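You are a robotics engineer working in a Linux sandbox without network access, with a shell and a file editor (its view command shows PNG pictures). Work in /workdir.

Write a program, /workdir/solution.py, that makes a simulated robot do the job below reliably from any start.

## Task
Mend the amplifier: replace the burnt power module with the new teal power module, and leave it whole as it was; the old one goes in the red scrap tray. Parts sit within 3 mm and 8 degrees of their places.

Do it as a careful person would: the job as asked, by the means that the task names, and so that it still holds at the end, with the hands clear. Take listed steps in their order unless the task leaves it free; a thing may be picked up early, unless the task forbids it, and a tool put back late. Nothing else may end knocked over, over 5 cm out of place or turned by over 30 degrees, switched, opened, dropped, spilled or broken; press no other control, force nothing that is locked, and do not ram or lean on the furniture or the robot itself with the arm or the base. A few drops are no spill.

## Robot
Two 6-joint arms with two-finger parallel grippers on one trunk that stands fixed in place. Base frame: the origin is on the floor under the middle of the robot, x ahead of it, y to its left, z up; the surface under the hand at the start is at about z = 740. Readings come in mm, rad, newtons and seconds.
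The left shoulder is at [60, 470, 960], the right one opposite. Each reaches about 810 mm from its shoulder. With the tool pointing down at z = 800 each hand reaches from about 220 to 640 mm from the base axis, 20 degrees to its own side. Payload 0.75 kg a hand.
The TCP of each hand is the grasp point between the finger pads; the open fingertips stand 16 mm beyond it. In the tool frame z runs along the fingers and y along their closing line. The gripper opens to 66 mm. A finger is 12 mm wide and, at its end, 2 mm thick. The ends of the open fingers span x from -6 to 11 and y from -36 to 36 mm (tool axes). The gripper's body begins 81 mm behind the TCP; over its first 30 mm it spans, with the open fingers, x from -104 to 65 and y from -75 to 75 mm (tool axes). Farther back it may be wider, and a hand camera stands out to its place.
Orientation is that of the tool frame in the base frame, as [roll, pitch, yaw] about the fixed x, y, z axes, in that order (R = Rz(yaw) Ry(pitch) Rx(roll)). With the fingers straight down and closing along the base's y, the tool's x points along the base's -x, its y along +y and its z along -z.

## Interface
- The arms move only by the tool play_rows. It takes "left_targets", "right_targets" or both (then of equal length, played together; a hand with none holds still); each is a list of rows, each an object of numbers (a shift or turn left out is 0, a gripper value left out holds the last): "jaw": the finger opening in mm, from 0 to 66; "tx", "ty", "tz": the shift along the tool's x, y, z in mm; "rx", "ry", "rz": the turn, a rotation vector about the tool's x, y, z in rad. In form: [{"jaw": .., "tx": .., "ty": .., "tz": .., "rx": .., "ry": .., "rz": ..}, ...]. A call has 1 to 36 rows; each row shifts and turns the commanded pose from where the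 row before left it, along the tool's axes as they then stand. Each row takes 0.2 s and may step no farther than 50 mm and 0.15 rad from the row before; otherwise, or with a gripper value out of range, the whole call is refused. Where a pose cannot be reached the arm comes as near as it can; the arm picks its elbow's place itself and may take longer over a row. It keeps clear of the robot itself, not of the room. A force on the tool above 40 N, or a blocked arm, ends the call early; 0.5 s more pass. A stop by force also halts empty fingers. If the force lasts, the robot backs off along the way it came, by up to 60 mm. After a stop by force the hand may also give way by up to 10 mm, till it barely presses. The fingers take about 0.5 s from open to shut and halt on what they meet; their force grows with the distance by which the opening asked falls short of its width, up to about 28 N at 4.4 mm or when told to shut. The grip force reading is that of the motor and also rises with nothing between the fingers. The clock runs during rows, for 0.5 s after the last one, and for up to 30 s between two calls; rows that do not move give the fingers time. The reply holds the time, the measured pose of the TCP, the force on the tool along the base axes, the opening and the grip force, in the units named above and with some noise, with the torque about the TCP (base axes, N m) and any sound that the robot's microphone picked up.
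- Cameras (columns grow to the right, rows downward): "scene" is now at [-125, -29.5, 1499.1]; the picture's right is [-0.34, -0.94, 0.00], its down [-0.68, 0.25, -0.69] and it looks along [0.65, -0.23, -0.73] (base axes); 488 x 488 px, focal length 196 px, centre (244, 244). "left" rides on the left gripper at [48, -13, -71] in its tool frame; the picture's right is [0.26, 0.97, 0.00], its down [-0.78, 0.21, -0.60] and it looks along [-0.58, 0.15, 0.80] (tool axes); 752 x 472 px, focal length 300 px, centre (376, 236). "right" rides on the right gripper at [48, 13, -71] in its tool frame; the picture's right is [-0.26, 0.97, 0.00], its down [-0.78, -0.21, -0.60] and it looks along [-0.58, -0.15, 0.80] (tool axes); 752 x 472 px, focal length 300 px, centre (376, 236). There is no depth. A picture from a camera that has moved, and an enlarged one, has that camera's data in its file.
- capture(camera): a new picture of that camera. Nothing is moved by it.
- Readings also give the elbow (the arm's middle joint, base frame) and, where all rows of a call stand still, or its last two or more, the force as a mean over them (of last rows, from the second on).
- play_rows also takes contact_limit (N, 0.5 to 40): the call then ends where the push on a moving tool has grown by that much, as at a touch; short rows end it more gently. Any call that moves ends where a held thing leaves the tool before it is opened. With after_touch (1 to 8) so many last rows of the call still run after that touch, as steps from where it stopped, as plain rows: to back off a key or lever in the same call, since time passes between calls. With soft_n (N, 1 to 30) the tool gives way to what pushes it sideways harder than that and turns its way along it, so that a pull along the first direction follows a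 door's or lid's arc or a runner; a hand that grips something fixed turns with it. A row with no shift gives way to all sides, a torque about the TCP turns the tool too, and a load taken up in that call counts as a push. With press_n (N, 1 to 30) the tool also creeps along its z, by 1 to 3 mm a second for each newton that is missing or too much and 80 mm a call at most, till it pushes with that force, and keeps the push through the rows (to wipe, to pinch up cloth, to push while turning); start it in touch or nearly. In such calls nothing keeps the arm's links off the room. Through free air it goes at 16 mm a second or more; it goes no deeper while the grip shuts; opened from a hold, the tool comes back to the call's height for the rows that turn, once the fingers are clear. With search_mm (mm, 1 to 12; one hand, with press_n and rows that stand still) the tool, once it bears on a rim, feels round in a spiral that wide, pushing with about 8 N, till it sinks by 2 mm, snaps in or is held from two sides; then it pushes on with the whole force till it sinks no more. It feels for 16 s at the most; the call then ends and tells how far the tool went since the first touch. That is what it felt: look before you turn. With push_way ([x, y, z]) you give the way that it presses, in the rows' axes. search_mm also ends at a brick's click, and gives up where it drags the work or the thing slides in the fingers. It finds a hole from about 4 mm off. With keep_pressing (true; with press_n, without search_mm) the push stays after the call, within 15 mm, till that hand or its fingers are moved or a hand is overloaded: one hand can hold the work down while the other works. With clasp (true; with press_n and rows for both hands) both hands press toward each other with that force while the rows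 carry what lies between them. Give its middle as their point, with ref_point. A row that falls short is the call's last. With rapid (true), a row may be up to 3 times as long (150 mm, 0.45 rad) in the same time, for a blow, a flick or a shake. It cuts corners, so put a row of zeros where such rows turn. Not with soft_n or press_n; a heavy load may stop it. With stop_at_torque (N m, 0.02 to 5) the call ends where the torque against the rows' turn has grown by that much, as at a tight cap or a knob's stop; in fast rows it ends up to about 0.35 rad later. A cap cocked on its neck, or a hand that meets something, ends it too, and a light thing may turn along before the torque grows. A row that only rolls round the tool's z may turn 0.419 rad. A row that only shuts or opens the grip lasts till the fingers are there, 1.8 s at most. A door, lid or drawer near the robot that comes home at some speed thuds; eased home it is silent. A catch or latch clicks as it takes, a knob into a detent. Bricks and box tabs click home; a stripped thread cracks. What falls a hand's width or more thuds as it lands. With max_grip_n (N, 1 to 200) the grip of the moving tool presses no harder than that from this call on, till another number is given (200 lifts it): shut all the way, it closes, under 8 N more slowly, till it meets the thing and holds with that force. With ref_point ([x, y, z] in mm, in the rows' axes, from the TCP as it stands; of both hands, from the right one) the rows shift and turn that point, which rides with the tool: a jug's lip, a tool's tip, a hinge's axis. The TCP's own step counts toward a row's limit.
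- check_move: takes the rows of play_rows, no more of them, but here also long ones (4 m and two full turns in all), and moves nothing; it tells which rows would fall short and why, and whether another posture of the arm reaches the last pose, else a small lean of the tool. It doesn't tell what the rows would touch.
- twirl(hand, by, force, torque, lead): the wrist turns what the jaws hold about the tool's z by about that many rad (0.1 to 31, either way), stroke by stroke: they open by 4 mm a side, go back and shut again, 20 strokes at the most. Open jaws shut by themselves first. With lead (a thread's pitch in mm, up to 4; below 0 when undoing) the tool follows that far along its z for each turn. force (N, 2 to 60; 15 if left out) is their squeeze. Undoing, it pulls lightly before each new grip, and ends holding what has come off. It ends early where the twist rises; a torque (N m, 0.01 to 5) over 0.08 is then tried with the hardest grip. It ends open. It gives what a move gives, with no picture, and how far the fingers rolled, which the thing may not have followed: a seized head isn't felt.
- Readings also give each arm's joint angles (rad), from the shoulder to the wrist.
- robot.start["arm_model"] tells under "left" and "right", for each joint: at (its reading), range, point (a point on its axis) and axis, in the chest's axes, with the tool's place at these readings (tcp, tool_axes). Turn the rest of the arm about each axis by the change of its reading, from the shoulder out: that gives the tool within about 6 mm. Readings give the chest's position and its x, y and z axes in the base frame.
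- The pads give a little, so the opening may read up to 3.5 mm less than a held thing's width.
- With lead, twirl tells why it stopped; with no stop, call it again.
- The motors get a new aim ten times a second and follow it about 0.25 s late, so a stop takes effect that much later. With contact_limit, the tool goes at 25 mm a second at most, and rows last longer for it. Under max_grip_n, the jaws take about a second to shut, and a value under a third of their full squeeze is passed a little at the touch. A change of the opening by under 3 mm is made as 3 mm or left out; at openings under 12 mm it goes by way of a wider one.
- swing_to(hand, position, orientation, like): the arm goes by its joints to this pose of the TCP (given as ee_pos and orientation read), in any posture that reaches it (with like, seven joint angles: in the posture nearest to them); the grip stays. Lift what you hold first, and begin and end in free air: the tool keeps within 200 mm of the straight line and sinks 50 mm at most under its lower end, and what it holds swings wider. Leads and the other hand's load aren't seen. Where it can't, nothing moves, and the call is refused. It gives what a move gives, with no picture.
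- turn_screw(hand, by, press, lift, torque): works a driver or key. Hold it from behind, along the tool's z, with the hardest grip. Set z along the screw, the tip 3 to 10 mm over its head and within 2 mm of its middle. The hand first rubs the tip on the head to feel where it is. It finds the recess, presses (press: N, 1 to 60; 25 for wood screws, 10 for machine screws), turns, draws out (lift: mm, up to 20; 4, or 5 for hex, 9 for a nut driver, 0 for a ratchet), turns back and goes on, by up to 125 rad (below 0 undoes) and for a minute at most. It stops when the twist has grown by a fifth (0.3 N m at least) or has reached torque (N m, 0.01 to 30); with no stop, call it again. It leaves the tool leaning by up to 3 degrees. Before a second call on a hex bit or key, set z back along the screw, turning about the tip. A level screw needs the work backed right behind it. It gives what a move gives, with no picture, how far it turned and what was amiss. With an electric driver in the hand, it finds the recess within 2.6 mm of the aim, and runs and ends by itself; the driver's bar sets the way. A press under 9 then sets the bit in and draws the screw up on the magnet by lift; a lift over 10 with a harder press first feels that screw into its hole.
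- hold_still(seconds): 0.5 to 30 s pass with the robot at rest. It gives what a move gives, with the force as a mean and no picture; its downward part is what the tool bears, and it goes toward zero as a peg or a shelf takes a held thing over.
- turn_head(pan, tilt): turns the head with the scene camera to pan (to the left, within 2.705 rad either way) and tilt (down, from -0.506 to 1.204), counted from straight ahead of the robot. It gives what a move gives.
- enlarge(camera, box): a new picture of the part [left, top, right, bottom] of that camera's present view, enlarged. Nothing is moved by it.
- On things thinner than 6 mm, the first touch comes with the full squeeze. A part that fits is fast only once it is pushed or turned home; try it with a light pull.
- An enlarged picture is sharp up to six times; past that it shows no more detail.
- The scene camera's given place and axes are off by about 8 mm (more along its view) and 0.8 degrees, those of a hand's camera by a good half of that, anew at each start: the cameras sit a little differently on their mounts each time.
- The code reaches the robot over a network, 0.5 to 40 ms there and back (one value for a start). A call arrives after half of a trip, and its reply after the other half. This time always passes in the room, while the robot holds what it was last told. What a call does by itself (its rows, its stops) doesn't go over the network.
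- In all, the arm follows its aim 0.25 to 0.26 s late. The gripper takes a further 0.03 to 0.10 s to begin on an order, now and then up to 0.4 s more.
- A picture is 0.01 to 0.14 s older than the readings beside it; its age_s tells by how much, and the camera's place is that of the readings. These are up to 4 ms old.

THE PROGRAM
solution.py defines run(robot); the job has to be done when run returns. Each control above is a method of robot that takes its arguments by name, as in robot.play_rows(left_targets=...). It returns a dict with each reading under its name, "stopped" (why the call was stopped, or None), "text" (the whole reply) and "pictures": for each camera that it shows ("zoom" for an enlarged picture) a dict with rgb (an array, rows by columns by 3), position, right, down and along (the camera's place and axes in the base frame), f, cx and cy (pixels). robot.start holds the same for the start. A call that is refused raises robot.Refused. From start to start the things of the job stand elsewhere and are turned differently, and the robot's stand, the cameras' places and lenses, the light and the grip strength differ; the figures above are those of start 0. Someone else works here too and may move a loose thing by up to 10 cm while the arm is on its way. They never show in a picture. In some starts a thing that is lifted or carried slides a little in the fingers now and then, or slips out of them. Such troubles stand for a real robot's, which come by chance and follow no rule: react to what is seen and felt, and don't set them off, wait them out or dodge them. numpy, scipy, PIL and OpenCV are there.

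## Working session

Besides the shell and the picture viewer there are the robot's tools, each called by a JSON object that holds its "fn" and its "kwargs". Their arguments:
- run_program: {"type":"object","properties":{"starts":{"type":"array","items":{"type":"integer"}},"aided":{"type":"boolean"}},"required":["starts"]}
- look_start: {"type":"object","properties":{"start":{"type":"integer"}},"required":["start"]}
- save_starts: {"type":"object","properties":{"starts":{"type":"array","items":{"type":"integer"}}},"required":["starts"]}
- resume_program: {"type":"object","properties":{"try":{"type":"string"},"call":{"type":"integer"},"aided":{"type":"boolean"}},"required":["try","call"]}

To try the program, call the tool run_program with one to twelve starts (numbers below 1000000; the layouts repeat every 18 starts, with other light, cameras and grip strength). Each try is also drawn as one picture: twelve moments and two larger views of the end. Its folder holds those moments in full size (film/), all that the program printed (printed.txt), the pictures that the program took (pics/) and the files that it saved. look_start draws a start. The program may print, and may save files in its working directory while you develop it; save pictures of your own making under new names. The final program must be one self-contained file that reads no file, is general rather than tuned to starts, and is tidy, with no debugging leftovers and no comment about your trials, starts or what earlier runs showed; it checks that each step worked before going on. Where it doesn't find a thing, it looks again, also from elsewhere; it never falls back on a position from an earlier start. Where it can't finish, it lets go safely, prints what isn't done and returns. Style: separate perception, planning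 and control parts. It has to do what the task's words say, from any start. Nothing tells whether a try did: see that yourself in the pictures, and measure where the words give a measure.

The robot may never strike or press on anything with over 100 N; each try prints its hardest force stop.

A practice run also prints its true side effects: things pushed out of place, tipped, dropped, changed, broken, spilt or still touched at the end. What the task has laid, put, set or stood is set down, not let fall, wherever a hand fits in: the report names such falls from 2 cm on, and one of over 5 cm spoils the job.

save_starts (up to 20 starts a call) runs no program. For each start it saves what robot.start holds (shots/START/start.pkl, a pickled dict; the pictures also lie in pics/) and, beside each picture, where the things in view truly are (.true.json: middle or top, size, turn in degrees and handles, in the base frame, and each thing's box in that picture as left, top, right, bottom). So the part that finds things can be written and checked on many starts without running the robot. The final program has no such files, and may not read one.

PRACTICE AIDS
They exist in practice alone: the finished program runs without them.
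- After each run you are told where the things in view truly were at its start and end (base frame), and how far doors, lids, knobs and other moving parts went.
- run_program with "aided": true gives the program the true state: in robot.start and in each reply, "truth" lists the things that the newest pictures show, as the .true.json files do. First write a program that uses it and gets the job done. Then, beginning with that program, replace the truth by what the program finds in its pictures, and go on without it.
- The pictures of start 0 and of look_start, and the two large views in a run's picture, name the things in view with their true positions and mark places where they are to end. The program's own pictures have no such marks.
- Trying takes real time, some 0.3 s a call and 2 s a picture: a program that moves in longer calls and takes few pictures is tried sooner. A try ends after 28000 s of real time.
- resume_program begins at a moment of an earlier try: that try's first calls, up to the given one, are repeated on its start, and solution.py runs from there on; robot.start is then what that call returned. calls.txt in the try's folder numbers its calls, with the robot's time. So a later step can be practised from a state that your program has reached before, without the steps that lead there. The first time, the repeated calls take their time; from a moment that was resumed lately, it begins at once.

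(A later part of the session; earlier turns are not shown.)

View /workdir/tmp/m.png

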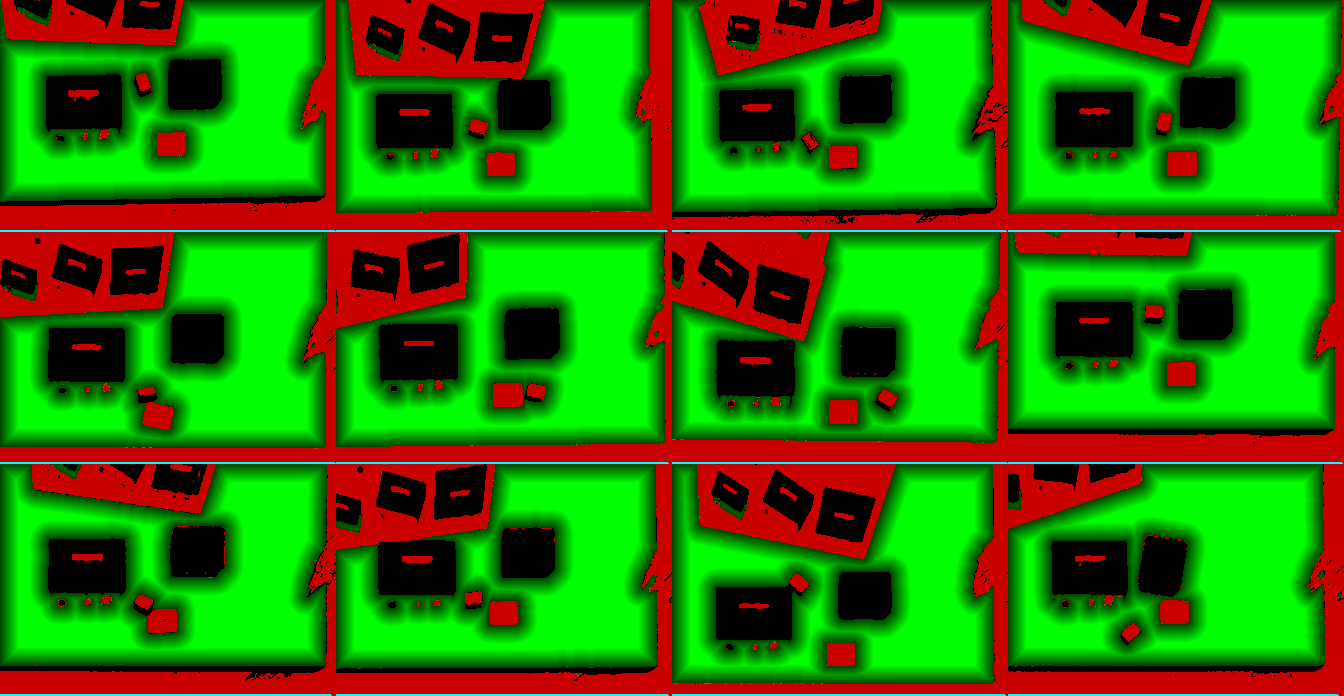

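```bash
cd /workdir; ls -la . src dev; wc -l src/*; cat src/00_head.py src/10_geometry.py src/20_edges.py
```

```text
.:
total 48
drwxr-xr-x 10 agent agent 4096 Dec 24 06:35 .
drwxr-xr-x 22 root  root  4096 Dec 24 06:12 ..
drwxr-xr-x  2 agent agent 4096 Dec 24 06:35 __pycache__
drwxr-xr-x  3 agent agent 4096 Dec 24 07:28 dev
-rw-r--r--  1 agent agent  885 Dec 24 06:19 mont.py
drwxr-xr-x  2 agent agent 4096 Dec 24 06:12 pics
drwxr-xr-x 39 agent agent 4096 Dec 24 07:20 runs
drwxr-xr-x 20 agent agent 4096 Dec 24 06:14 shots
-rw-r--r--  1 agent agent 1056 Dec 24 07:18 solution.py
drwxr-xr-x  2 agent agent 4096 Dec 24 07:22 src
drwxr-xr-x  3 agent agent 4096 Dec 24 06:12 start0
drwxr-xr-x  2 agent agent 4096 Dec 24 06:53 tmp

dev:
total 160
drwxr-xr-x  3 agent agent 4096 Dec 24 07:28 .
drwxr-xr-x 10 agent agent 4096 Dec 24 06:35 ..
drwxr-xr-x  2 agent agent 4096 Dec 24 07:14 __pycache__
-rw-r--r--  1 agent agent  503 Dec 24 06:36 a1.py
-rw-r--r--  1 agent agent  349 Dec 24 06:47 a2.py
-rw-r--r--  1 agent agent 6110 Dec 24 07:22 dl.py
-rw-r--r--  1 agent agent  998 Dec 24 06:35 e1.py
-rw-r--r--  1 agent agent 3140 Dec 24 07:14 e10.py
-rw-r--r--  1 agent agent 1056 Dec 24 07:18 e11.py
-rw-r--r--  1 agent agent  771 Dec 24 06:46 e2.py
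-rw-r--r--  1 agent agent 1006 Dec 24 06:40 e3.py
-rw-r--r--  1 agent agent 1049 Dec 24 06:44 e4.py
-rw-r--r--  1 agent agent 3108 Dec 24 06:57 e5.py
-rw-r--r--  1 agent agent 1188 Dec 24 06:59 e6.py
-rw-r--r--  1 agent agent  639 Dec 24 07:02 e7.py
-rw-r--r--  1 agent agent 1784 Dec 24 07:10 e8.py
-rw-r--r--  1 agent agent 1652 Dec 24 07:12 e9.py
-rw-r--r--  1 agent agent 3497 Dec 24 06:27 fing.py
-rw-r--r--  1 agent agent 1042 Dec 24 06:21 ortho.py
-rw-r--r--  1 agent agent 3523 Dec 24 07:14 rec.py
-rw-r--r--  1 agent agent  556 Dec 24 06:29 t1.py
-rw-r--r--  1 agent agent  502 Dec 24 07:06 t10.py
-rw-r--r--  1 agent agent  238 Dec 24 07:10 t11.py
-rw-r--r--  1 agent agent  923 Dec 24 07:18 t12.py
-rw-r--r--  1 agent agent  490 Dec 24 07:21 t13.py
-rw-r--r--  1 agent agent  812 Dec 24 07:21 t14.py
-rw-r--r--  1 agent agent 2159 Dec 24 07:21 t15.py
-rw-r--r--  1 agent agent  884 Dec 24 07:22 t16.py
-rw-r--r--  1 agent agent  758 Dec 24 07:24 t17.py
-rw-r--r--  1 agent agent  877 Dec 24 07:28 t18.py
-rw-r--r--  1 agent agent 1605 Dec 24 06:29 t2.py
-rw-r--r--  1 agent agent 1685 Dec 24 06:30 t3.py
-rw-r--r--  1 agent agent 1919 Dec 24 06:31 t4.py
-rw-r--r--  1 agent agent 1113 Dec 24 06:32 t5.py
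-rw-r--r--  1 agent agent 1240 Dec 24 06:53 t6.py
-rw-r--r--  1 agent agent 1226 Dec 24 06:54 t7.py
-rw-r--r--  1 agent agent  704 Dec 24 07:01 t8.py
-rw-r--r--  1 agent agent 1531 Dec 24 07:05 t9.py
-rw-r--r--  1 agent agent 2813 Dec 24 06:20 xl.py

src:
total 64
drwxr-xr-x  2 agent agent  4096 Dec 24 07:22 .
drwxr-xr-x 10 agent agent  4096 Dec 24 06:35 ..
-rw-r--r--  1 agent agent   395 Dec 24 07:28 00_head.py
-rw-r--r--  1 agent agent  1945 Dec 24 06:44 10_geometry.py
-rw-r--r--  1 agent agent 11418 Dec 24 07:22 20_edges.py
-rw-r--r--  1 agent agent  4638 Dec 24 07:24 30_shapes.py
-rw-r--r--  1 agent agent  2763 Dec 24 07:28 35_things.py
-rw-r--r--  1 agent agent  6985 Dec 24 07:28 40_view.py
-rw-r--r--  1 agent agent  2240 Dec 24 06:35 50_chain.py
-rw-r--r--  1 agent agent  7134 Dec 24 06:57 60_arm.py
-rw-r--r--  1 agent agent  2802 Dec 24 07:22 65_eye.py
   13 src/00_head.py
   77 src/10_geometry.py
  239 src/20_edges.py
  103 src/30_shapes.py
   51 src/35_things.py
  130 src/40_view.py
   48 src/50_chain.py
  152 src/60_arm.py
   58 src/65_eye.py
  871 total
"""Mends the amplifier: lid and heat sink off, burnt module into the scrap tray, new module in,
heat sink and lid back on. The right hand does the work; the left holds the case down."""
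import dataclasses
import functools
import itertools

import cv2
import numpy as np
from scipy.optimize import least_squares
from scipy.spatial import ConvexHull
from scipy.spatial.transform import Rotation


# ---------------------------------------------------------------------------
# Geometry helpers (mm and rad; a pose is a 4 x 4 matrix)
# ---------------------------------------------------------------------------

EX, EY, EZ = np.eye(3)


def unit(v):
    v = np.asarray(v, float)
    return v / np.maximum(np.linalg.norm(v, axis=-1, keepdims=True), 1e-9)


def pose(shift=(0, 0, 0), turn=(0, 0, 0)):
    """The pose with this shift and this rotation vector."""
    out = np.eye(4)
    out[:3, :3] = cv2.Rodrigues(np.asarray(turn, float))[0]
    out[:3, 3] = shift
    return out


def flat(x, y, z, yaw=0.0):
    return pose((x, y, z), (0, 0, yaw))


def inverse(t):
    out = np.eye(4)
    out[:3, :3] = t[:3, :3].T
    out[:3, 3] = -t[:3, :3].T @ t[:3, 3]
    return out


def carry(t, points):
    return np.asarray(points, float) @ t[:3, :3].T + t[:3, 3]


def turn_of(t):
    return Rotation.from_matrix(t[:3, :3]).as_rotvec()


def six(t):
    return np.r_[t[:3, 3], turn_of(t)]


def yaw_of(t):
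    return float(np.arctan2(t[1, 0] - t[0, 1], t[0, 0] + t[1, 1]))


def tilt_of(t):
    return float(np.arccos(np.clip(t[2, 2], -1, 1)))


def wrap(angle, period=2 * np.pi):
    return (angle + period / 2) % period - period / 2


def shifted(t, by):
    """The same pose, moved along the outer frame's axes."""
    out = t.copy()
    out[:3, 3] += by
    return out


def spread(shift_mm, turn_deg):
    """Six standard deviations of a pose."""
    return np.r_[np.broadcast_to(shift_mm, 3), np.radians(np.broadcast_to(turn_deg, 3))].astype(float)


def corners(low, high):
    return np.array(list(itertools.product(*zip(low, high))), float)


def between(start, end, count):
    """Evenly spaced poses on the straight way from one pose to another, the last one included."""
    turn = turn_of(inverse(start) @ end)
    return [shifted(start @ pose(turn=turn * k / count), (end - start)[:3, 3] * k / count) for k in range(1, count + 1)]


# ---------------------------------------------------------------------------
# Perception: fitting edge models to pictures
# ---------------------------------------------------------------------------

BRIGHT = np.array([1, 1, 1]) / 3.0     # colour steps across an edge, on log(r, g, b)
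BLUE = np.array([-0.5, -1.5, 2.0])
RED = np.array([1.0, -1.0, 0.0])
TEAL = np.array([-1.0, 0.5, 0.5])
GREY = np.array([1.5, -3.0, 1.5])
ANY = np.zeros(3)                      # a step either way


class Picture:
    """One camera picture with its lens data."""

    def __init__(self, data):
        self.rgb = np.asarray(data["rgb"])
        self.f, self.centre = float(data["f"]), np.array([data["cx"], data["cy"]], float)
        self.size = np.array(self.rgb.shape[1::-1])
        self.pose = np.eye(4)
        axes = np.column_stack([data["right"], data["down"], data["along"]])
        self.pose[:3, :3] = Rotation.from_matrix(axes).as_matrix()
        self.pose[:3, 3] = data["position"]
        self.plain = self.rgb.astype(np.float32)
        self.log = np.log(self.plain + 20)
        self._blurred = {}

    def blurred(self, sigma):
        if sigma not in self._blurred:
            self._blurred[sigma] = cv2.GaussianBlur(self.log, (0, 0), sigma)
        return self._blurred[sigma]

    def project(self, points):
        return self.centre + self.f * points[..., :2] / np.maximum(points[..., 2:], 1.0)

    def rays(self, pixels):
        xy = (np.asarray(pixels, float) - self.centre) / self.f
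        return np.concatenate([xy, np.ones_like(xy[..., :1])], -1)

    def inside(self, pixels, margin=3):
        return np.all((pixels > margin) & (pixels < self.size - margin), -1)


def sample(image, pixels):
    """The image's values at these places."""
    places = (pixels.reshape(-1, 2) - 0.5).astype(np.float32)
    count = len(places)
    places = np.resize(places, (count // 512 + 1, 512, 2))
    values = cv2.remap(image, places, None, cv2.INTER_LINEAR, borderMode=cv2.BORDER_REPLICATE)
    return values.reshape(-1, *image.shape[2:])[:count].reshape(*pixels.shape[:-1], *image.shape[2:])


class Solid:
    """A convex body that hides what is behind it."""

    def __init__(self, points):
        self.points = np.asarray(points, float)
        self.planes = np.unique(ConvexHull(self.points).equations.round(6), axis=0)

    def hides(self, eye, points):
        at_eye = self.planes[:, :3] @ eye + self.planes[:, 3]
        rate = (points - eye) @ self.planes[:, :3].T
        cross = -at_eye / np.where(np.abs(rate) < 1e-9, 1e-9, rate)
        enter = np.where(rate <= -1e-9, cross, 0).max(1)
        leave = np.where(rate > -1e-9, cross, 1).min(1)
        return np.maximum(enter, 0) < np.minimum(leave, 1)


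def block(low, high):
    return Solid(corners(low, high))


class Shape:
    """A thing as its visible edges: points, each with the edge's direction, the side on which
    its colour step falls, and the way that it has to face the camera, if any."""

    def __init__(self, step):
        self.step = step
        self.data = np.zeros((0, 5, 3))
        self.solids = []

    def _add(self, *columns):
        rows = np.stack(np.broadcast_arrays(*[np.asarray(c, float) for c in columns]), 1)
        self.data = np.concatenate([self.data, rows])

    def line(self, a, b, side, colour, facing=(0, 0, 0)):
        a, b = np.asarray(a, float), np.asarray(b, float)
        count = max(2, round(np.linalg.norm(b - a) / self.step))
        self._add(a + np.outer((np.arange(count) + 0.5) / count, b - a), unit(b - a), side, colour, facing)

    def rectangle(self, half_x, half_y, z, colour, corner=1.0, middle=(0, 0)):
        x, y = middle
        for s in (-1, 1):
            self.line((x + s * half_x, y - half_y + corner, z), (x + s * half_x, y + half_y - corner, z), s * EX, colour)
            self.line((x - half_x + corner, y + s * half_y, z), (x + half_x - corner, y + s * half_y, z), s * EY, colour)

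    def circle(self, middle, radius, colour):
        angles = np.linspace(0, 2 * np.pi, max(12, round(2 * np.pi * radius / self.step)), endpoint=False)
        out = np.column_stack([np.cos(angles), np.sin(angles), 0 * angles])
        self._add(middle + radius * out, np.cross(EZ, out), out, colour, (0, 0, 0))

    def add(self, other, at=np.eye(4)):
        rows = other.data.copy()
        rows[:, 0] = carry(at, rows[:, 0])
        rows[:, [1, 2, 4]] = rows[:, [1, 2, 4]] @ at[:3, :3].T
        self.data = np.concatenate([self.data, rows])
        self.solids += [Solid(carry(at, s.points)) for s in other.solids]
        return self

    def visible(self, seen, screens=()):
        """The edge points in view when the thing has the pose `seen` in the camera's frame.
        Screens are (solids, pose in the camera's frame) of other things."""
        points, facing = self.data[:, 0], self.data[:, 4]
        to_eye = unit(inverse(seen)[:3, 3] - points)
        keep = (np.sum(facing * to_eye, 1) > 0.08) | ~facing.any(1)
        keep &= carry(seen, points)[:, 2] > 15
        for solids, at in [(self.solids, seen), *screens]:
            eye = inverse(at)[:3, 3]
            there = carry(inverse(at) @ seen, points + 0.6 * to_eye)
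            for solid in solids:
                keep &= ~solid.hides(eye, there)
        return self.data[keep]


def project_edges(picture, rows, turn, shift):
    """Places and normals in the picture (towards the falling side), for one pose or many."""
    points, along, side = (rows[:, k] @ np.swapaxes(turn, -1, -2) for k in range(3))
    points = points + shift[..., None, :]
    ray = points[..., :2] / np.maximum(points[..., 2:], 1.0)
    along, side = (v[..., :2] - ray * v[..., 2:] for v in (along, side))
    normal = unit(np.stack([-along[..., 1], along[..., 0]], -1))
    normal *= np.where(np.sum(normal * side, -1, keepdims=True) < 0, -1, 1)
    return points, picture.centre + picture.f * ray, normal


def step_strength(fall, colour):
    return np.where(colour.any(-1), np.sum(fall * colour, -1), np.abs(fall).max(-1) * 0.7)


def find_edges(picture, pixels, normal, colour, reach):
    """For each model point, how far along its normal the edge lies, and how clear that is."""
    pitch = max(0.5, reach / 12)
    gap = max(2, round(1.0 / pitch))
    steps = np.arange(-round(reach / pitch) - gap - 2, round(reach / pitch) + gap + 3) * pitch
    tangent = normal[:, ::-1] * (1, -1)
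    line = pixels[:, None] + steps[None, :, None] * normal[:, None]
    comb = np.stack([line + k * tangent[:, None] for k in (-2, 0, 2)])
    profile = sample(picture.log if pitch < 1 else picture.blurred(round(pitch)), comb).mean(0)
    strength = step_strength(profile[:, :-2 * gap] - profile[:, 2 * gap:], colour[:, None])
    offsets = steps[gap:-gap]
    peak = np.zeros(strength.shape, bool)
    peak[:, 2:-2] = (strength[:, 2:-2] >= strength[:, 1:-3]) & (strength[:, 2:-2] > strength[:, 3:-1])
    merit = np.tanh(strength / 0.35) * np.exp(-0.5 * (offsets / (0.7 * reach)) ** 2) * peak
    best = np.clip(merit.argmax(1), 2, len(offsets) - 3)
    index = np.arange(len(best))
    clear = np.clip((strength[index, best] - 0.03) / 0.12, 0, 1) * peak[index, best]
    if pitch >= 1:
        return offsets[best], clear
    profile = sample(picture.plain, comb).mean(0)
    fall = profile[:, :-2 * gap] - profile[:, 2 * gap:]
    near = best[:, None] + np.arange(-2, 3)
    height = np.sum(fall[index[:, None], near] * unit(fall[index, best])[:, None], -1)
    slope, bend = height @ (np.arange(-2, 3) / 10), height @ (np.array([2, -1, -2, -1, 2]) / 7)
    return offsets[best] + pitch * np.clip(-slope / np.minimum(bend, -1e-3), -2, 2), clear


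class Fit:
    """A pose in the camera's frame, the share of visible model points that lie on an edge,
    their number, and the covariance of the pose in the thing's own axes."""

    def __init__(self, seen, share=0.0, count=0, covariance=None):
        self.seen, self.share, self.count = seen, share, count
        self.covariance = np.eye(6) * 1e4 if covariance is None else covariance


def refine(views, seen, prior, sigma, screens=(), reaches=(12, 8, 5, 3, 3)):
    """Move the pose `seen` till the model lies on the pictures' edges.
    Views are (picture, shape), all taken from one place."""
    seen, share, count, covariance = seen.copy(), 0.0, 0, None
    for reach in reaches:
        found = []
        for picture, shape in views:
            rows = shape.visible(seen, screens)
            _, pixels, normal = project_edges(picture, rows, seen[:3, :3], seen[:3, 3])
            keep = picture.inside(pixels, reach + 2)
            if keep.any():
                offset, clear = find_edges(picture, pixels[keep], normal[keep], rows[keep, 3], reach)
                target = (pixels[keep] + offset[:, None] * normal[keep] - picture.centre) / picture.f
                found.append((rows[keep, 0], normal[keep], target, clear, np.full(len(clear), picture.f)))
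        if sum(len(part[0]) for part in found) < 12:
            return Fit(seen)
        local, normal, target, clear, focal = map(np.concatenate, zip(*found))
        for _ in range(4):
            points = carry(seen, local)
            ray = points[:, :2] / points[:, 2:]
            miss = focal * np.sum((target - ray) * normal, 1)
            pull = np.column_stack([normal, -np.sum(normal * ray, 1)]) * (focal / points[:, 2])[:, None] @ seen[:3, :3]
            jacobian = np.hstack([pull, np.cross(local, pull)])
            scale = reach / 4
            weight = clear / (1 + (miss / scale) ** 2) ** 2 / scale ** 2 * min(1.0, 100 / len(miss))
            covariance = np.linalg.inv(jacobian.T * weight @ jacobian + np.diag(sigma ** -2))
            step = covariance @ (jacobian.T @ (weight * miss) - six(inverse(prior) @ seen) / sigma ** 2)
            seen = seen @ pose(step[:3], step[3:])
        count = len(miss)
        share = float(np.mean(np.minimum(2 * clear, 1) * (np.abs(miss) < 1.3)))
    return Fit(seen, share, count, covariance)


def coarse_scores(picture, rows, poses, blur):
    """How well each of many poses lies on the blurred picture's edges."""
    _, pixels, normal = project_edges(picture, rows, poses[:, :3, :3], poses[:, :3, 3])
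    image = picture.blurred(blur)
    fall = sample(image, pixels - 1.3 * blur * normal) - sample(image, pixels + 1.3 * blur * normal)
    return np.mean(np.tanh(step_strength(fall, rows[:, 3]) / 0.4) * picture.inside(pixels), 1)


def search(picture, shape, guesses, sigma, screens=(), blur=4, tries=6):
    """The best fit among many guessed poses, of which the first is the likeliest."""
    rows = shape.visible(guesses[0], screens)
    if len(rows) < 12:
        return Fit(guesses[0])
    rows = rows[np.linspace(0, len(rows) - 1, min(len(rows), 120)).astype(int)]
    scores = coarse_scores(picture, rows, guesses, blur)
    starts = [0, *np.argsort(-scores)[:tries]]
    reaches = (3 * blur, 2 * blur, 5, 3, 3)
    fits = [refine([(picture, shape)], guesses[k], guesses[k], sigma, screens, reaches) for k in starts]
    return max(fits, key=lambda fit: fit.share * np.sqrt(fit.count))


def scatter(sigma, count):
    """Small random poses with this spread; the first is no change."""
    draws = np.random.default_rng(0).normal(size=(count, 6)) * sigma
    draws[0] = 0
    out = np.tile(np.eye(4), (count, 1, 1))
    out[:, :3, :3] = Rotation.from_rotvec(draws[:, 3:]).as_matrix()
    out[:, :3, 3] = draws[:, :3]
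    return out
```

```bash
cd /workdir; cat src/30_shapes.py src/35_things.py src/40_view.py
```

```text
# ---------------------------------------------------------------------------
# Perception: the shapes of the things
# ---------------------------------------------------------------------------

def finger_shape(opening):
    """The fingers in the tool's frame: their outlines as the hand camera sees them."""
    shape = Shape(1.5)
    for s in (-1, 1):
        tip, ridge, near, far, heel = (np.array([x, s * (y + opening / 2), z]) for x, y, z in (
            (8.55, 3.4, 12.4), (13.4, 13.35, -11), (4.8, 0, 16), (-2.1, 0, 16), (-18.65, 4.6, -30)))
        shape.line(tip, ridge, s * EY + EZ, -BRIGHT)
        shape.line(near, far, -s * EY, -BRIGHT)
        shape.line(far + 0.05 * (heel - far), heel, -s * EY, -BRIGHT)
    return shape


@functools.lru_cache(maxsize=None)
def finger_solids(opening):
    blade = [(8.4, -0.6, 16.6), (8.4, 2.8, 16.6), (-2.7, -0.6, 16.6), (-2.7, 2.8, 16.6),
             (16, 3, -20), (16, 18, -20), (-34, 6.5, -70), (-34, 30, -70), (16, 30, -70), (16, 6.5, -70)]
    knuckle = [(x, y, z) for y in (6, 30) for x, z in ((12, -22), (19, -28), (24, -35), (26, -44), (24, -70), (0, -70))]
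    return [Solid([(x, s * (y + opening / 2), z) for x, y, z in part]) for s in (-1, 1) for part in (blade, knuckle)]


def lid_shape():
    """Origin: the middle of the lid's top face."""
    shape = Shape(3)
    for s in (-1, 1):
        shape.line((s * 60, -81, 0), (s * 60, 81, 0), s * EX, BLUE, -s * EX)
        shape.line((-53, s * 88.1, 0), (53, s * 88.1, 0), s * EY, BLUE, -s * EY)
        shape.line((s * 59.6, -81, 0), (s * 59.6, 81, 0), s * EX, BRIGHT, s * EX)
        shape.line((-53, s * 87.4, 0), (53, s * 87.4, 0), s * EY, BRIGHT, s * EY)
        for k, e in itertools.product(range(6), (-1, 1)):
            y = s * (47.95 + 6 * k)
            shape.line((e * 42.1, y - 0.8, 0.47), (e * 42.1, y + 0.8, 0.47), e * EX, -BRIGHT)
            if k in (0, 5):
                shape.line((-40, y + e * 1.5, 0.47), (40, y + e * 1.5, 0.47), e * EY, -BRIGHT)
        shape.line((s * 7, -32, 22.8), (s * 7, 32, 22.8), s * EX + EZ / 2, -BRIGHT, -s * EX + EZ / 4)
        shape.line((-4.5, s * 35.7, 23.5), (4.5, s * 35.7, 23.5), s * EY, -BRIGHT, -s * EY)
        shape.line((-5, s * 33.9, 0), (5, s * 33.9, 0), s * EY, -BRIGHT, s * EY)
    shape.solids = [block((-6, -35, 15), (6, 35, 22)), block((-5.5, 26, 0), (5.5, 33.5, 15)),
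                    block((-5.5, -33.5, 0), (5.5, -26, 15))]
    return shape


def case_shape():
    """The open amplifier. Origin: the middle of its rim."""
    shape = Shape(3)
    for s in (-1, 1):
        shape.line((s * 60, -81, 0), (s * 60, 81, 0), s * EX, BLUE, -s * EX)
        shape.line((-53, s * 88, 0), (53, s * 88, 0), s * EY, BLUE, -s * EY)
        shape.line((s * 59.75, -81, 0), (s * 59.75, 81, 0), s * EX, ANY, s * EX)
        shape.line((-53, s * 87.65, 0), (53, s * 87.65, 0), s * EY, BRIGHT, s * EY)
        shape.line((s * 57, -80, 0), (s * 57, 80, 0), -s * EX, BRIGHT)
        shape.line((-52, s * 85, 0), (52, s * 85, 0), -s * EY, BRIGHT)
    return shape


def sink_shape():
    """Origin: the middle of the heat sink's underside."""
    shape = Shape(1.5)
    for s in (-1, 1):
        shape.line((-18.5, s * 38.1, 4), (18.5, s * 38.1, 4), s * EY, BRIGHT)
        for e in (-1, 1):
            shape.line((e * 20.05, s * 24, 4), (e * 20.05, s * 36.5, 4), e * EX, BRIGHT)
        for k in range(-3, 4):
            shape.line((6.29 * k + s * 0.95, -21, 20), (6.29 * k + s * 0.95, 21, 20), s * EX, BRIGHT)
    shape.solids = [block((-19.9, -22.9, 4), (19.9, 22.9, 19.5))]
    return shape


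def new_module_shape():
    """Origin: the middle of the white label on top."""
    shape = Shape(1.2)
    shape.rectangle(15, 21, 0, -TEAL, 1.5)
    for s in (-1, 1):
        shape.line((s * 16, -20, -12.3), (s * 16, 20, -12.3), -EZ, TEAL, s * EX)
        shape.line((-14, s * 22, -12.3), (14, s * 22, -12.3), -EZ, TEAL, s * EY)
    return shape


def old_module_shape():
    """Origin: the middle of the scorched label on top."""
    shape = Shape(1.2)
    shape.rectangle(15, 21, 0, BRIGHT, 1.5)
    return shape


def tray_shape():
    """The tray's outline on the mat. Origin: the middle of its rim."""
    shape = Shape(3)
    for s, (z, near) in itertools.product((-1, 1), ((0, -1), (-25, 1))):
        down = EZ * (z < 0)
        shape.line((s * 50, -48, z), (s * 50, 48, z), s * EX - down, RED, near * s * EX)
        shape.line((-38, s * 60, z), (38, s * 60, z), s * EY - down, RED, near * s * EY)
    return shape


def carrier_shape():
    """Origin: the middle of its top."""
    shape = Shape(3)
    shape.rectangle(28, 35, 0, GREY, 7)
    return shape


TABLE = 740.0
PALE = (0.18, 0.17, 0.09)       # the tint of white and grey things


@dataclasses.dataclass(frozen=True, eq=False)
class Thing:
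    """What a thing looks like and how it is handled. Its x runs across it, its y along it."""
    name: str
    shape: Shape
    half: tuple             # of its outline from above
    height: float           # of its origin above what it stands on
    boxes: tuple            # its body, as (low, high) corners
    tints: tuple = ()       # log(red / green) and log(blue / green) less the mat's, and their spread
    topples: bool = False
    seat: tuple = None      # where its origin belongs in the case
    entry: float = 0.0      # how far above that it first meets its seat
    widths: tuple = ()      # where fingers can take it: across, and perhaps along
    grasp: float = 0.0      # the TCP's height above its origin then

    def solids(self):
        return [block(np.add(low, 0.6), np.subtract(high, 0.6)) for low, high in self.boxes]

    def corners(self):
        return np.vstack([corners(*box) for box in self.boxes])

    def seated(self, case, above=0.0):
        return case @ flat(*np.add(self.seat, EZ * above))


def open_box(half_x, half_y, depth, wall, floor):
    low, high = np.array([-half_x, -half_y, -depth]), np.array([half_x, half_y, 0])
    return ((low, (half_x, half_y, floor - depth)), (low, (wall - half_x, half_y, 0)), (low, (half_x, wall - half_y, 0)),
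            ((half_x - wall, -half_y, -depth), high), ((-half_x, half_y - wall, -depth), high))


MODULE = dict(half=(16, 22), height=20.3, boxes=(((-16, -22, -12.3), (16, 22, 0)), ((-4, -12, -20.3), (4, 12, -12))),
              topples=True, seat=(0, -28, -27.4), entry=8, widths=(32, 44), grasp=3)
NEW = Thing("the new module", new_module_shape(), tints=(PALE, (-0.8, 0.15, 0.4)), **MODULE)
OLD = Thing("the burnt module", old_module_shape(), tints=(PALE, (0.42, -0.02, 0.2)), **MODULE)
SINK = Thing("the heat sink", sink_shape(), (20, 38), 0, (((-20, -38, 0), (20, 38, 4)), ((-20, -23, 0), (20, 23, 20))),
             (PALE,), seat=(0, -28, -27.6), entry=10, widths=(40,), grasp=20)
LID = Thing("the lid", lid_shape(), (60, 88), 8.4, (((-60, -88, -8.4), (60, 88, 0)), ((-7, -36, 0), (7, 36, 24))),
            ((0.05, 0.32, 0.1),), seat=(0, 0, 2.0), entry=6, widths=(14,), grasp=20)
CASE = Thing("the amplifier", case_shape(), (60, 88), 60, (
    *open_box(60, 88, 60, 3, 10), ((-42, 30, -50), (42, 77, -19)), ((-73, -80, -45), (-60, 80, -15))))
TRAY = Thing("the scrap tray", tray_shape(), (50, 60), 26, open_box(50, 60, 26, 5, 4), ((1.3, 0, 0.4),))
CARRIER = Thing("the carrier", carrier_shape(), (28, 35), 12, (((-28, -35, -12), (28, 35, 0)),), (PALE,))


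# ---------------------------------------------------------------------------
# Perception: finding things
# ---------------------------------------------------------------------------

CELL = 2.5                  # of top views
PAPER = (0.2, 0.12, 0.11)   # its tint
SURE = 0.7                  # the share of a model's edges that has to be seen


def tints(rgb):
    log = np.log(rgb + 8.0)
    return log[..., [0, 2]] - log[..., 1:2]


def mat_tint(picture):
    """The commonest tint of a picture's lighter parts."""
    green = picture.plain[..., 1]
    values = tints(picture.plain)[green > 0.6 * np.percentile(green, 80)]
    counts, reds, blues = np.histogram2d(*values.T, bins=60, range=[(-0.7, 0.5), (-0.9, 0.3)])
    red, blue = np.unravel_index(cv2.GaussianBlur(counts, (0, 0), 1).argmax(), counts.shape)
    return np.median(values[np.abs(values - (reds[red], blues[blue])).max(1) < 0.07], 0)


@functools.lru_cache(maxsize=None)
def outline_kernel(half_x, half_y, yaw):
    """Rewards the inside of a turned rectangle and punishes a band round it."""
    reach = int((np.hypot(half_x, half_y) + 12) / CELL)
    x, y = np.mgrid[-reach:reach + 1, -reach:reach + 1] * CELL
    out = np.maximum(abs(x * np.cos(yaw) + y * np.sin(yaw)) - half_x, abs(y * np.cos(yaw) - x * np.sin(yaw)) - half_y)
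    inside, band = out < 0, (out > 1) & (out < 10)
    return (inside / inside.sum() - band / band.sum()).astype(np.float32)


class View:
    """A picture, its camera's pose in the room, the mat's tint in it, and what hides parts of it."""

    def __init__(self, picture, place, mat, screens=()):
        self.picture, self.place, self.mat, self.screens = picture, place, mat, list(screens)

    def hide(self, thing, at):
        self.screens.append((thing.solids, inverse(self.place) @ at))

    def locate(self, thing, guess, slack, trust=None):
        """Fit a thing near a guessed pose in the room, which may be off by `slack`."""
        prior = inverse(self.place) @ guess
        pixels = self.picture.f * slack[0] / max(np.linalg.norm(prior[:3, 3]), 50)
        blur = int(np.clip(round(pixels / 4), 2, 6))
        trust = 2 * slack if trust is None else trust
        fit = search(self.picture, thing.shape, prior @ scatter(slack, 2500), trust, self.screens, blur)
        fit.pose = self.place @ fit.seen
        fit.sure = fit.share > SURE and fit.count > 0.2 * len(thing.shape.data)
        return fit

    def top_view(self, height, area):
        """A grid over an area of a level plane: its points, their tints, and which of them are in view."""
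        (x0, y0), (x1, y1) = area
        x, y = np.mgrid[x0:x1:CELL, y0:y1:CELL]
        points = np.stack([x, y, np.full_like(x, height)], -1)
        local = carry(inverse(self.place), points)
        pixels = self.picture.project(local)
        seen = self.picture.inside(pixels, 1) & (local[..., 2] > 10)
        for solids, at in self.screens:
            for solid in solids:
                seen &= ~solid.hides(inverse(at)[:3, 3], carry(inverse(at), local).reshape(-1, 3)).reshape(seen.shape)
        colours = sample(cv2.GaussianBlur(self.picture.plain, (0, 0), 0.8), pixels)
        glaring = (colours[..., :1] > 245) & (colours[..., 1:2] > 200)
        return points, np.where(glaring, PALE[:2], tints(colours) - self.mat), seen

    def candidates(self, thing, height, area, count):
        """Level poses at which the colours match the thing's outline, the likeliest first."""
        border = np.hypot(*thing.half) + 10
        points, colours, seen = self.top_view(height, (np.subtract(area[0], border), np.add(area[1], border)))
        likes = [np.exp(-0.5 * (np.linalg.norm(colours - tint[:2], axis=-1) / tint[2]) ** 4) for tint in thing.tints]
        like = np.max(likes, 0) if likes else np.linalg.norm(colours, axis=-1) > 0.15
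        like = np.where(seen, like, 0.3).astype(np.float32)
        yaws = np.radians(np.arange(-90, 90, 7.5))
        scores = np.array([cv2.filter2D(like, -1, outline_kernel(*thing.half, yaw)) for yaw in yaws])
        best = scores.max(0) * np.all((points[..., :2] > area[0]) & (points[..., :2] < area[1]), -1)
        for _ in range(count):
            cell = np.unravel_index(best.argmax(), best.shape)
            if best[cell] < 0.25:
                return
            yield flat(*points[cell], yaws[scores[(slice(None), *cell)].argmax()])
            best[np.linalg.norm(points - points[cell], axis=-1) < 1.5 * min(thing.half)] = 0

    def sightings(self, thing, area, height=None):
        """Fits of the thing in this area, standing on the table or at this height, the best first."""
        height = TABLE + thing.height if height is None else height
        searches = [(spread((5, 5, 4), (1.5, 1.5, 5)), spread((15, 15, 12), (3, 3, 15)))]
        if thing.topples:
            searches += [(spread(3, (15, 20, 10)), spread((10, 10, 6), 30))]
        fits = []
        for guess in self.candidates(thing, height, area, 5):
            fit = max((self.locate(thing, guess, *how) for how in searches), key=lambda fit: fit.share)
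            if abs(fit.pose[2, 3] - height) < 0.08 * np.linalg.norm(fit.seen[:3, 3]) + 10:
                fits.append(fit)
                if fit.sure and fit.share > 0.9:
                    break
        return sorted(fits, key=lambda fit: -fit.share * (1 + fit.sure))

    def find(self, thing, area, height=None):
        fits = self.sightings(thing, area, height)
        return fits[0] if fits and fits[0].sure else None

    def bare_mat(self, area):
        """A grid over the table, and for each point how far the mat round it is seen to be bare."""
        points, colours, seen = self.top_view(TABLE, area)
        bare = seen & (np.linalg.norm(cv2.medianBlur(colours.astype(np.float32), 3), axis=-1) < 0.13)
        return points, cv2.distanceTransform(np.pad(bare, 1).astype(np.uint8), cv2.DIST_L2, 5)[1:-1, 1:-1] * CELL

    def backdrop(self, area):
        """The two ends of the foot of a large pale thing that stands behind the work, if there is one."""
        points, colours, seen = self.top_view(TABLE, area)
        pale = seen & (np.linalg.norm(colours - PAPER[:2], axis=-1) < PAPER[2])
        _, labels, stats, _ = cv2.connectedComponentsWithStats(pale.astype(np.uint8))
        far = [k for k in np.unique(labels[-12:]) if k and stats[k, cv2.CC_STAT_WIDTH] * CELL > 120]
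        if not far:
            return None
        cells = points[np.isin(labels, far)][:, :2]
        hull = ConvexHull(cells)
        ends = cells[hull.simplices[hull.equations[:, 0] < -0.8]]
        lengths = np.linalg.norm(ends[:, 0] - ends[:, 1], axis=1)
        if not len(ends) or lengths.max() < 60:
            return None
        first, last = sorted(ends[lengths.argmax()], key=lambda end: end[1])
        along = unit(last - first)
        front = cells[(cells - first) @ (along[1], -along[0]) < 25]
        return first + along * ((front - first) @ along).min(), first + along * ((front - first) @ along).max()
```

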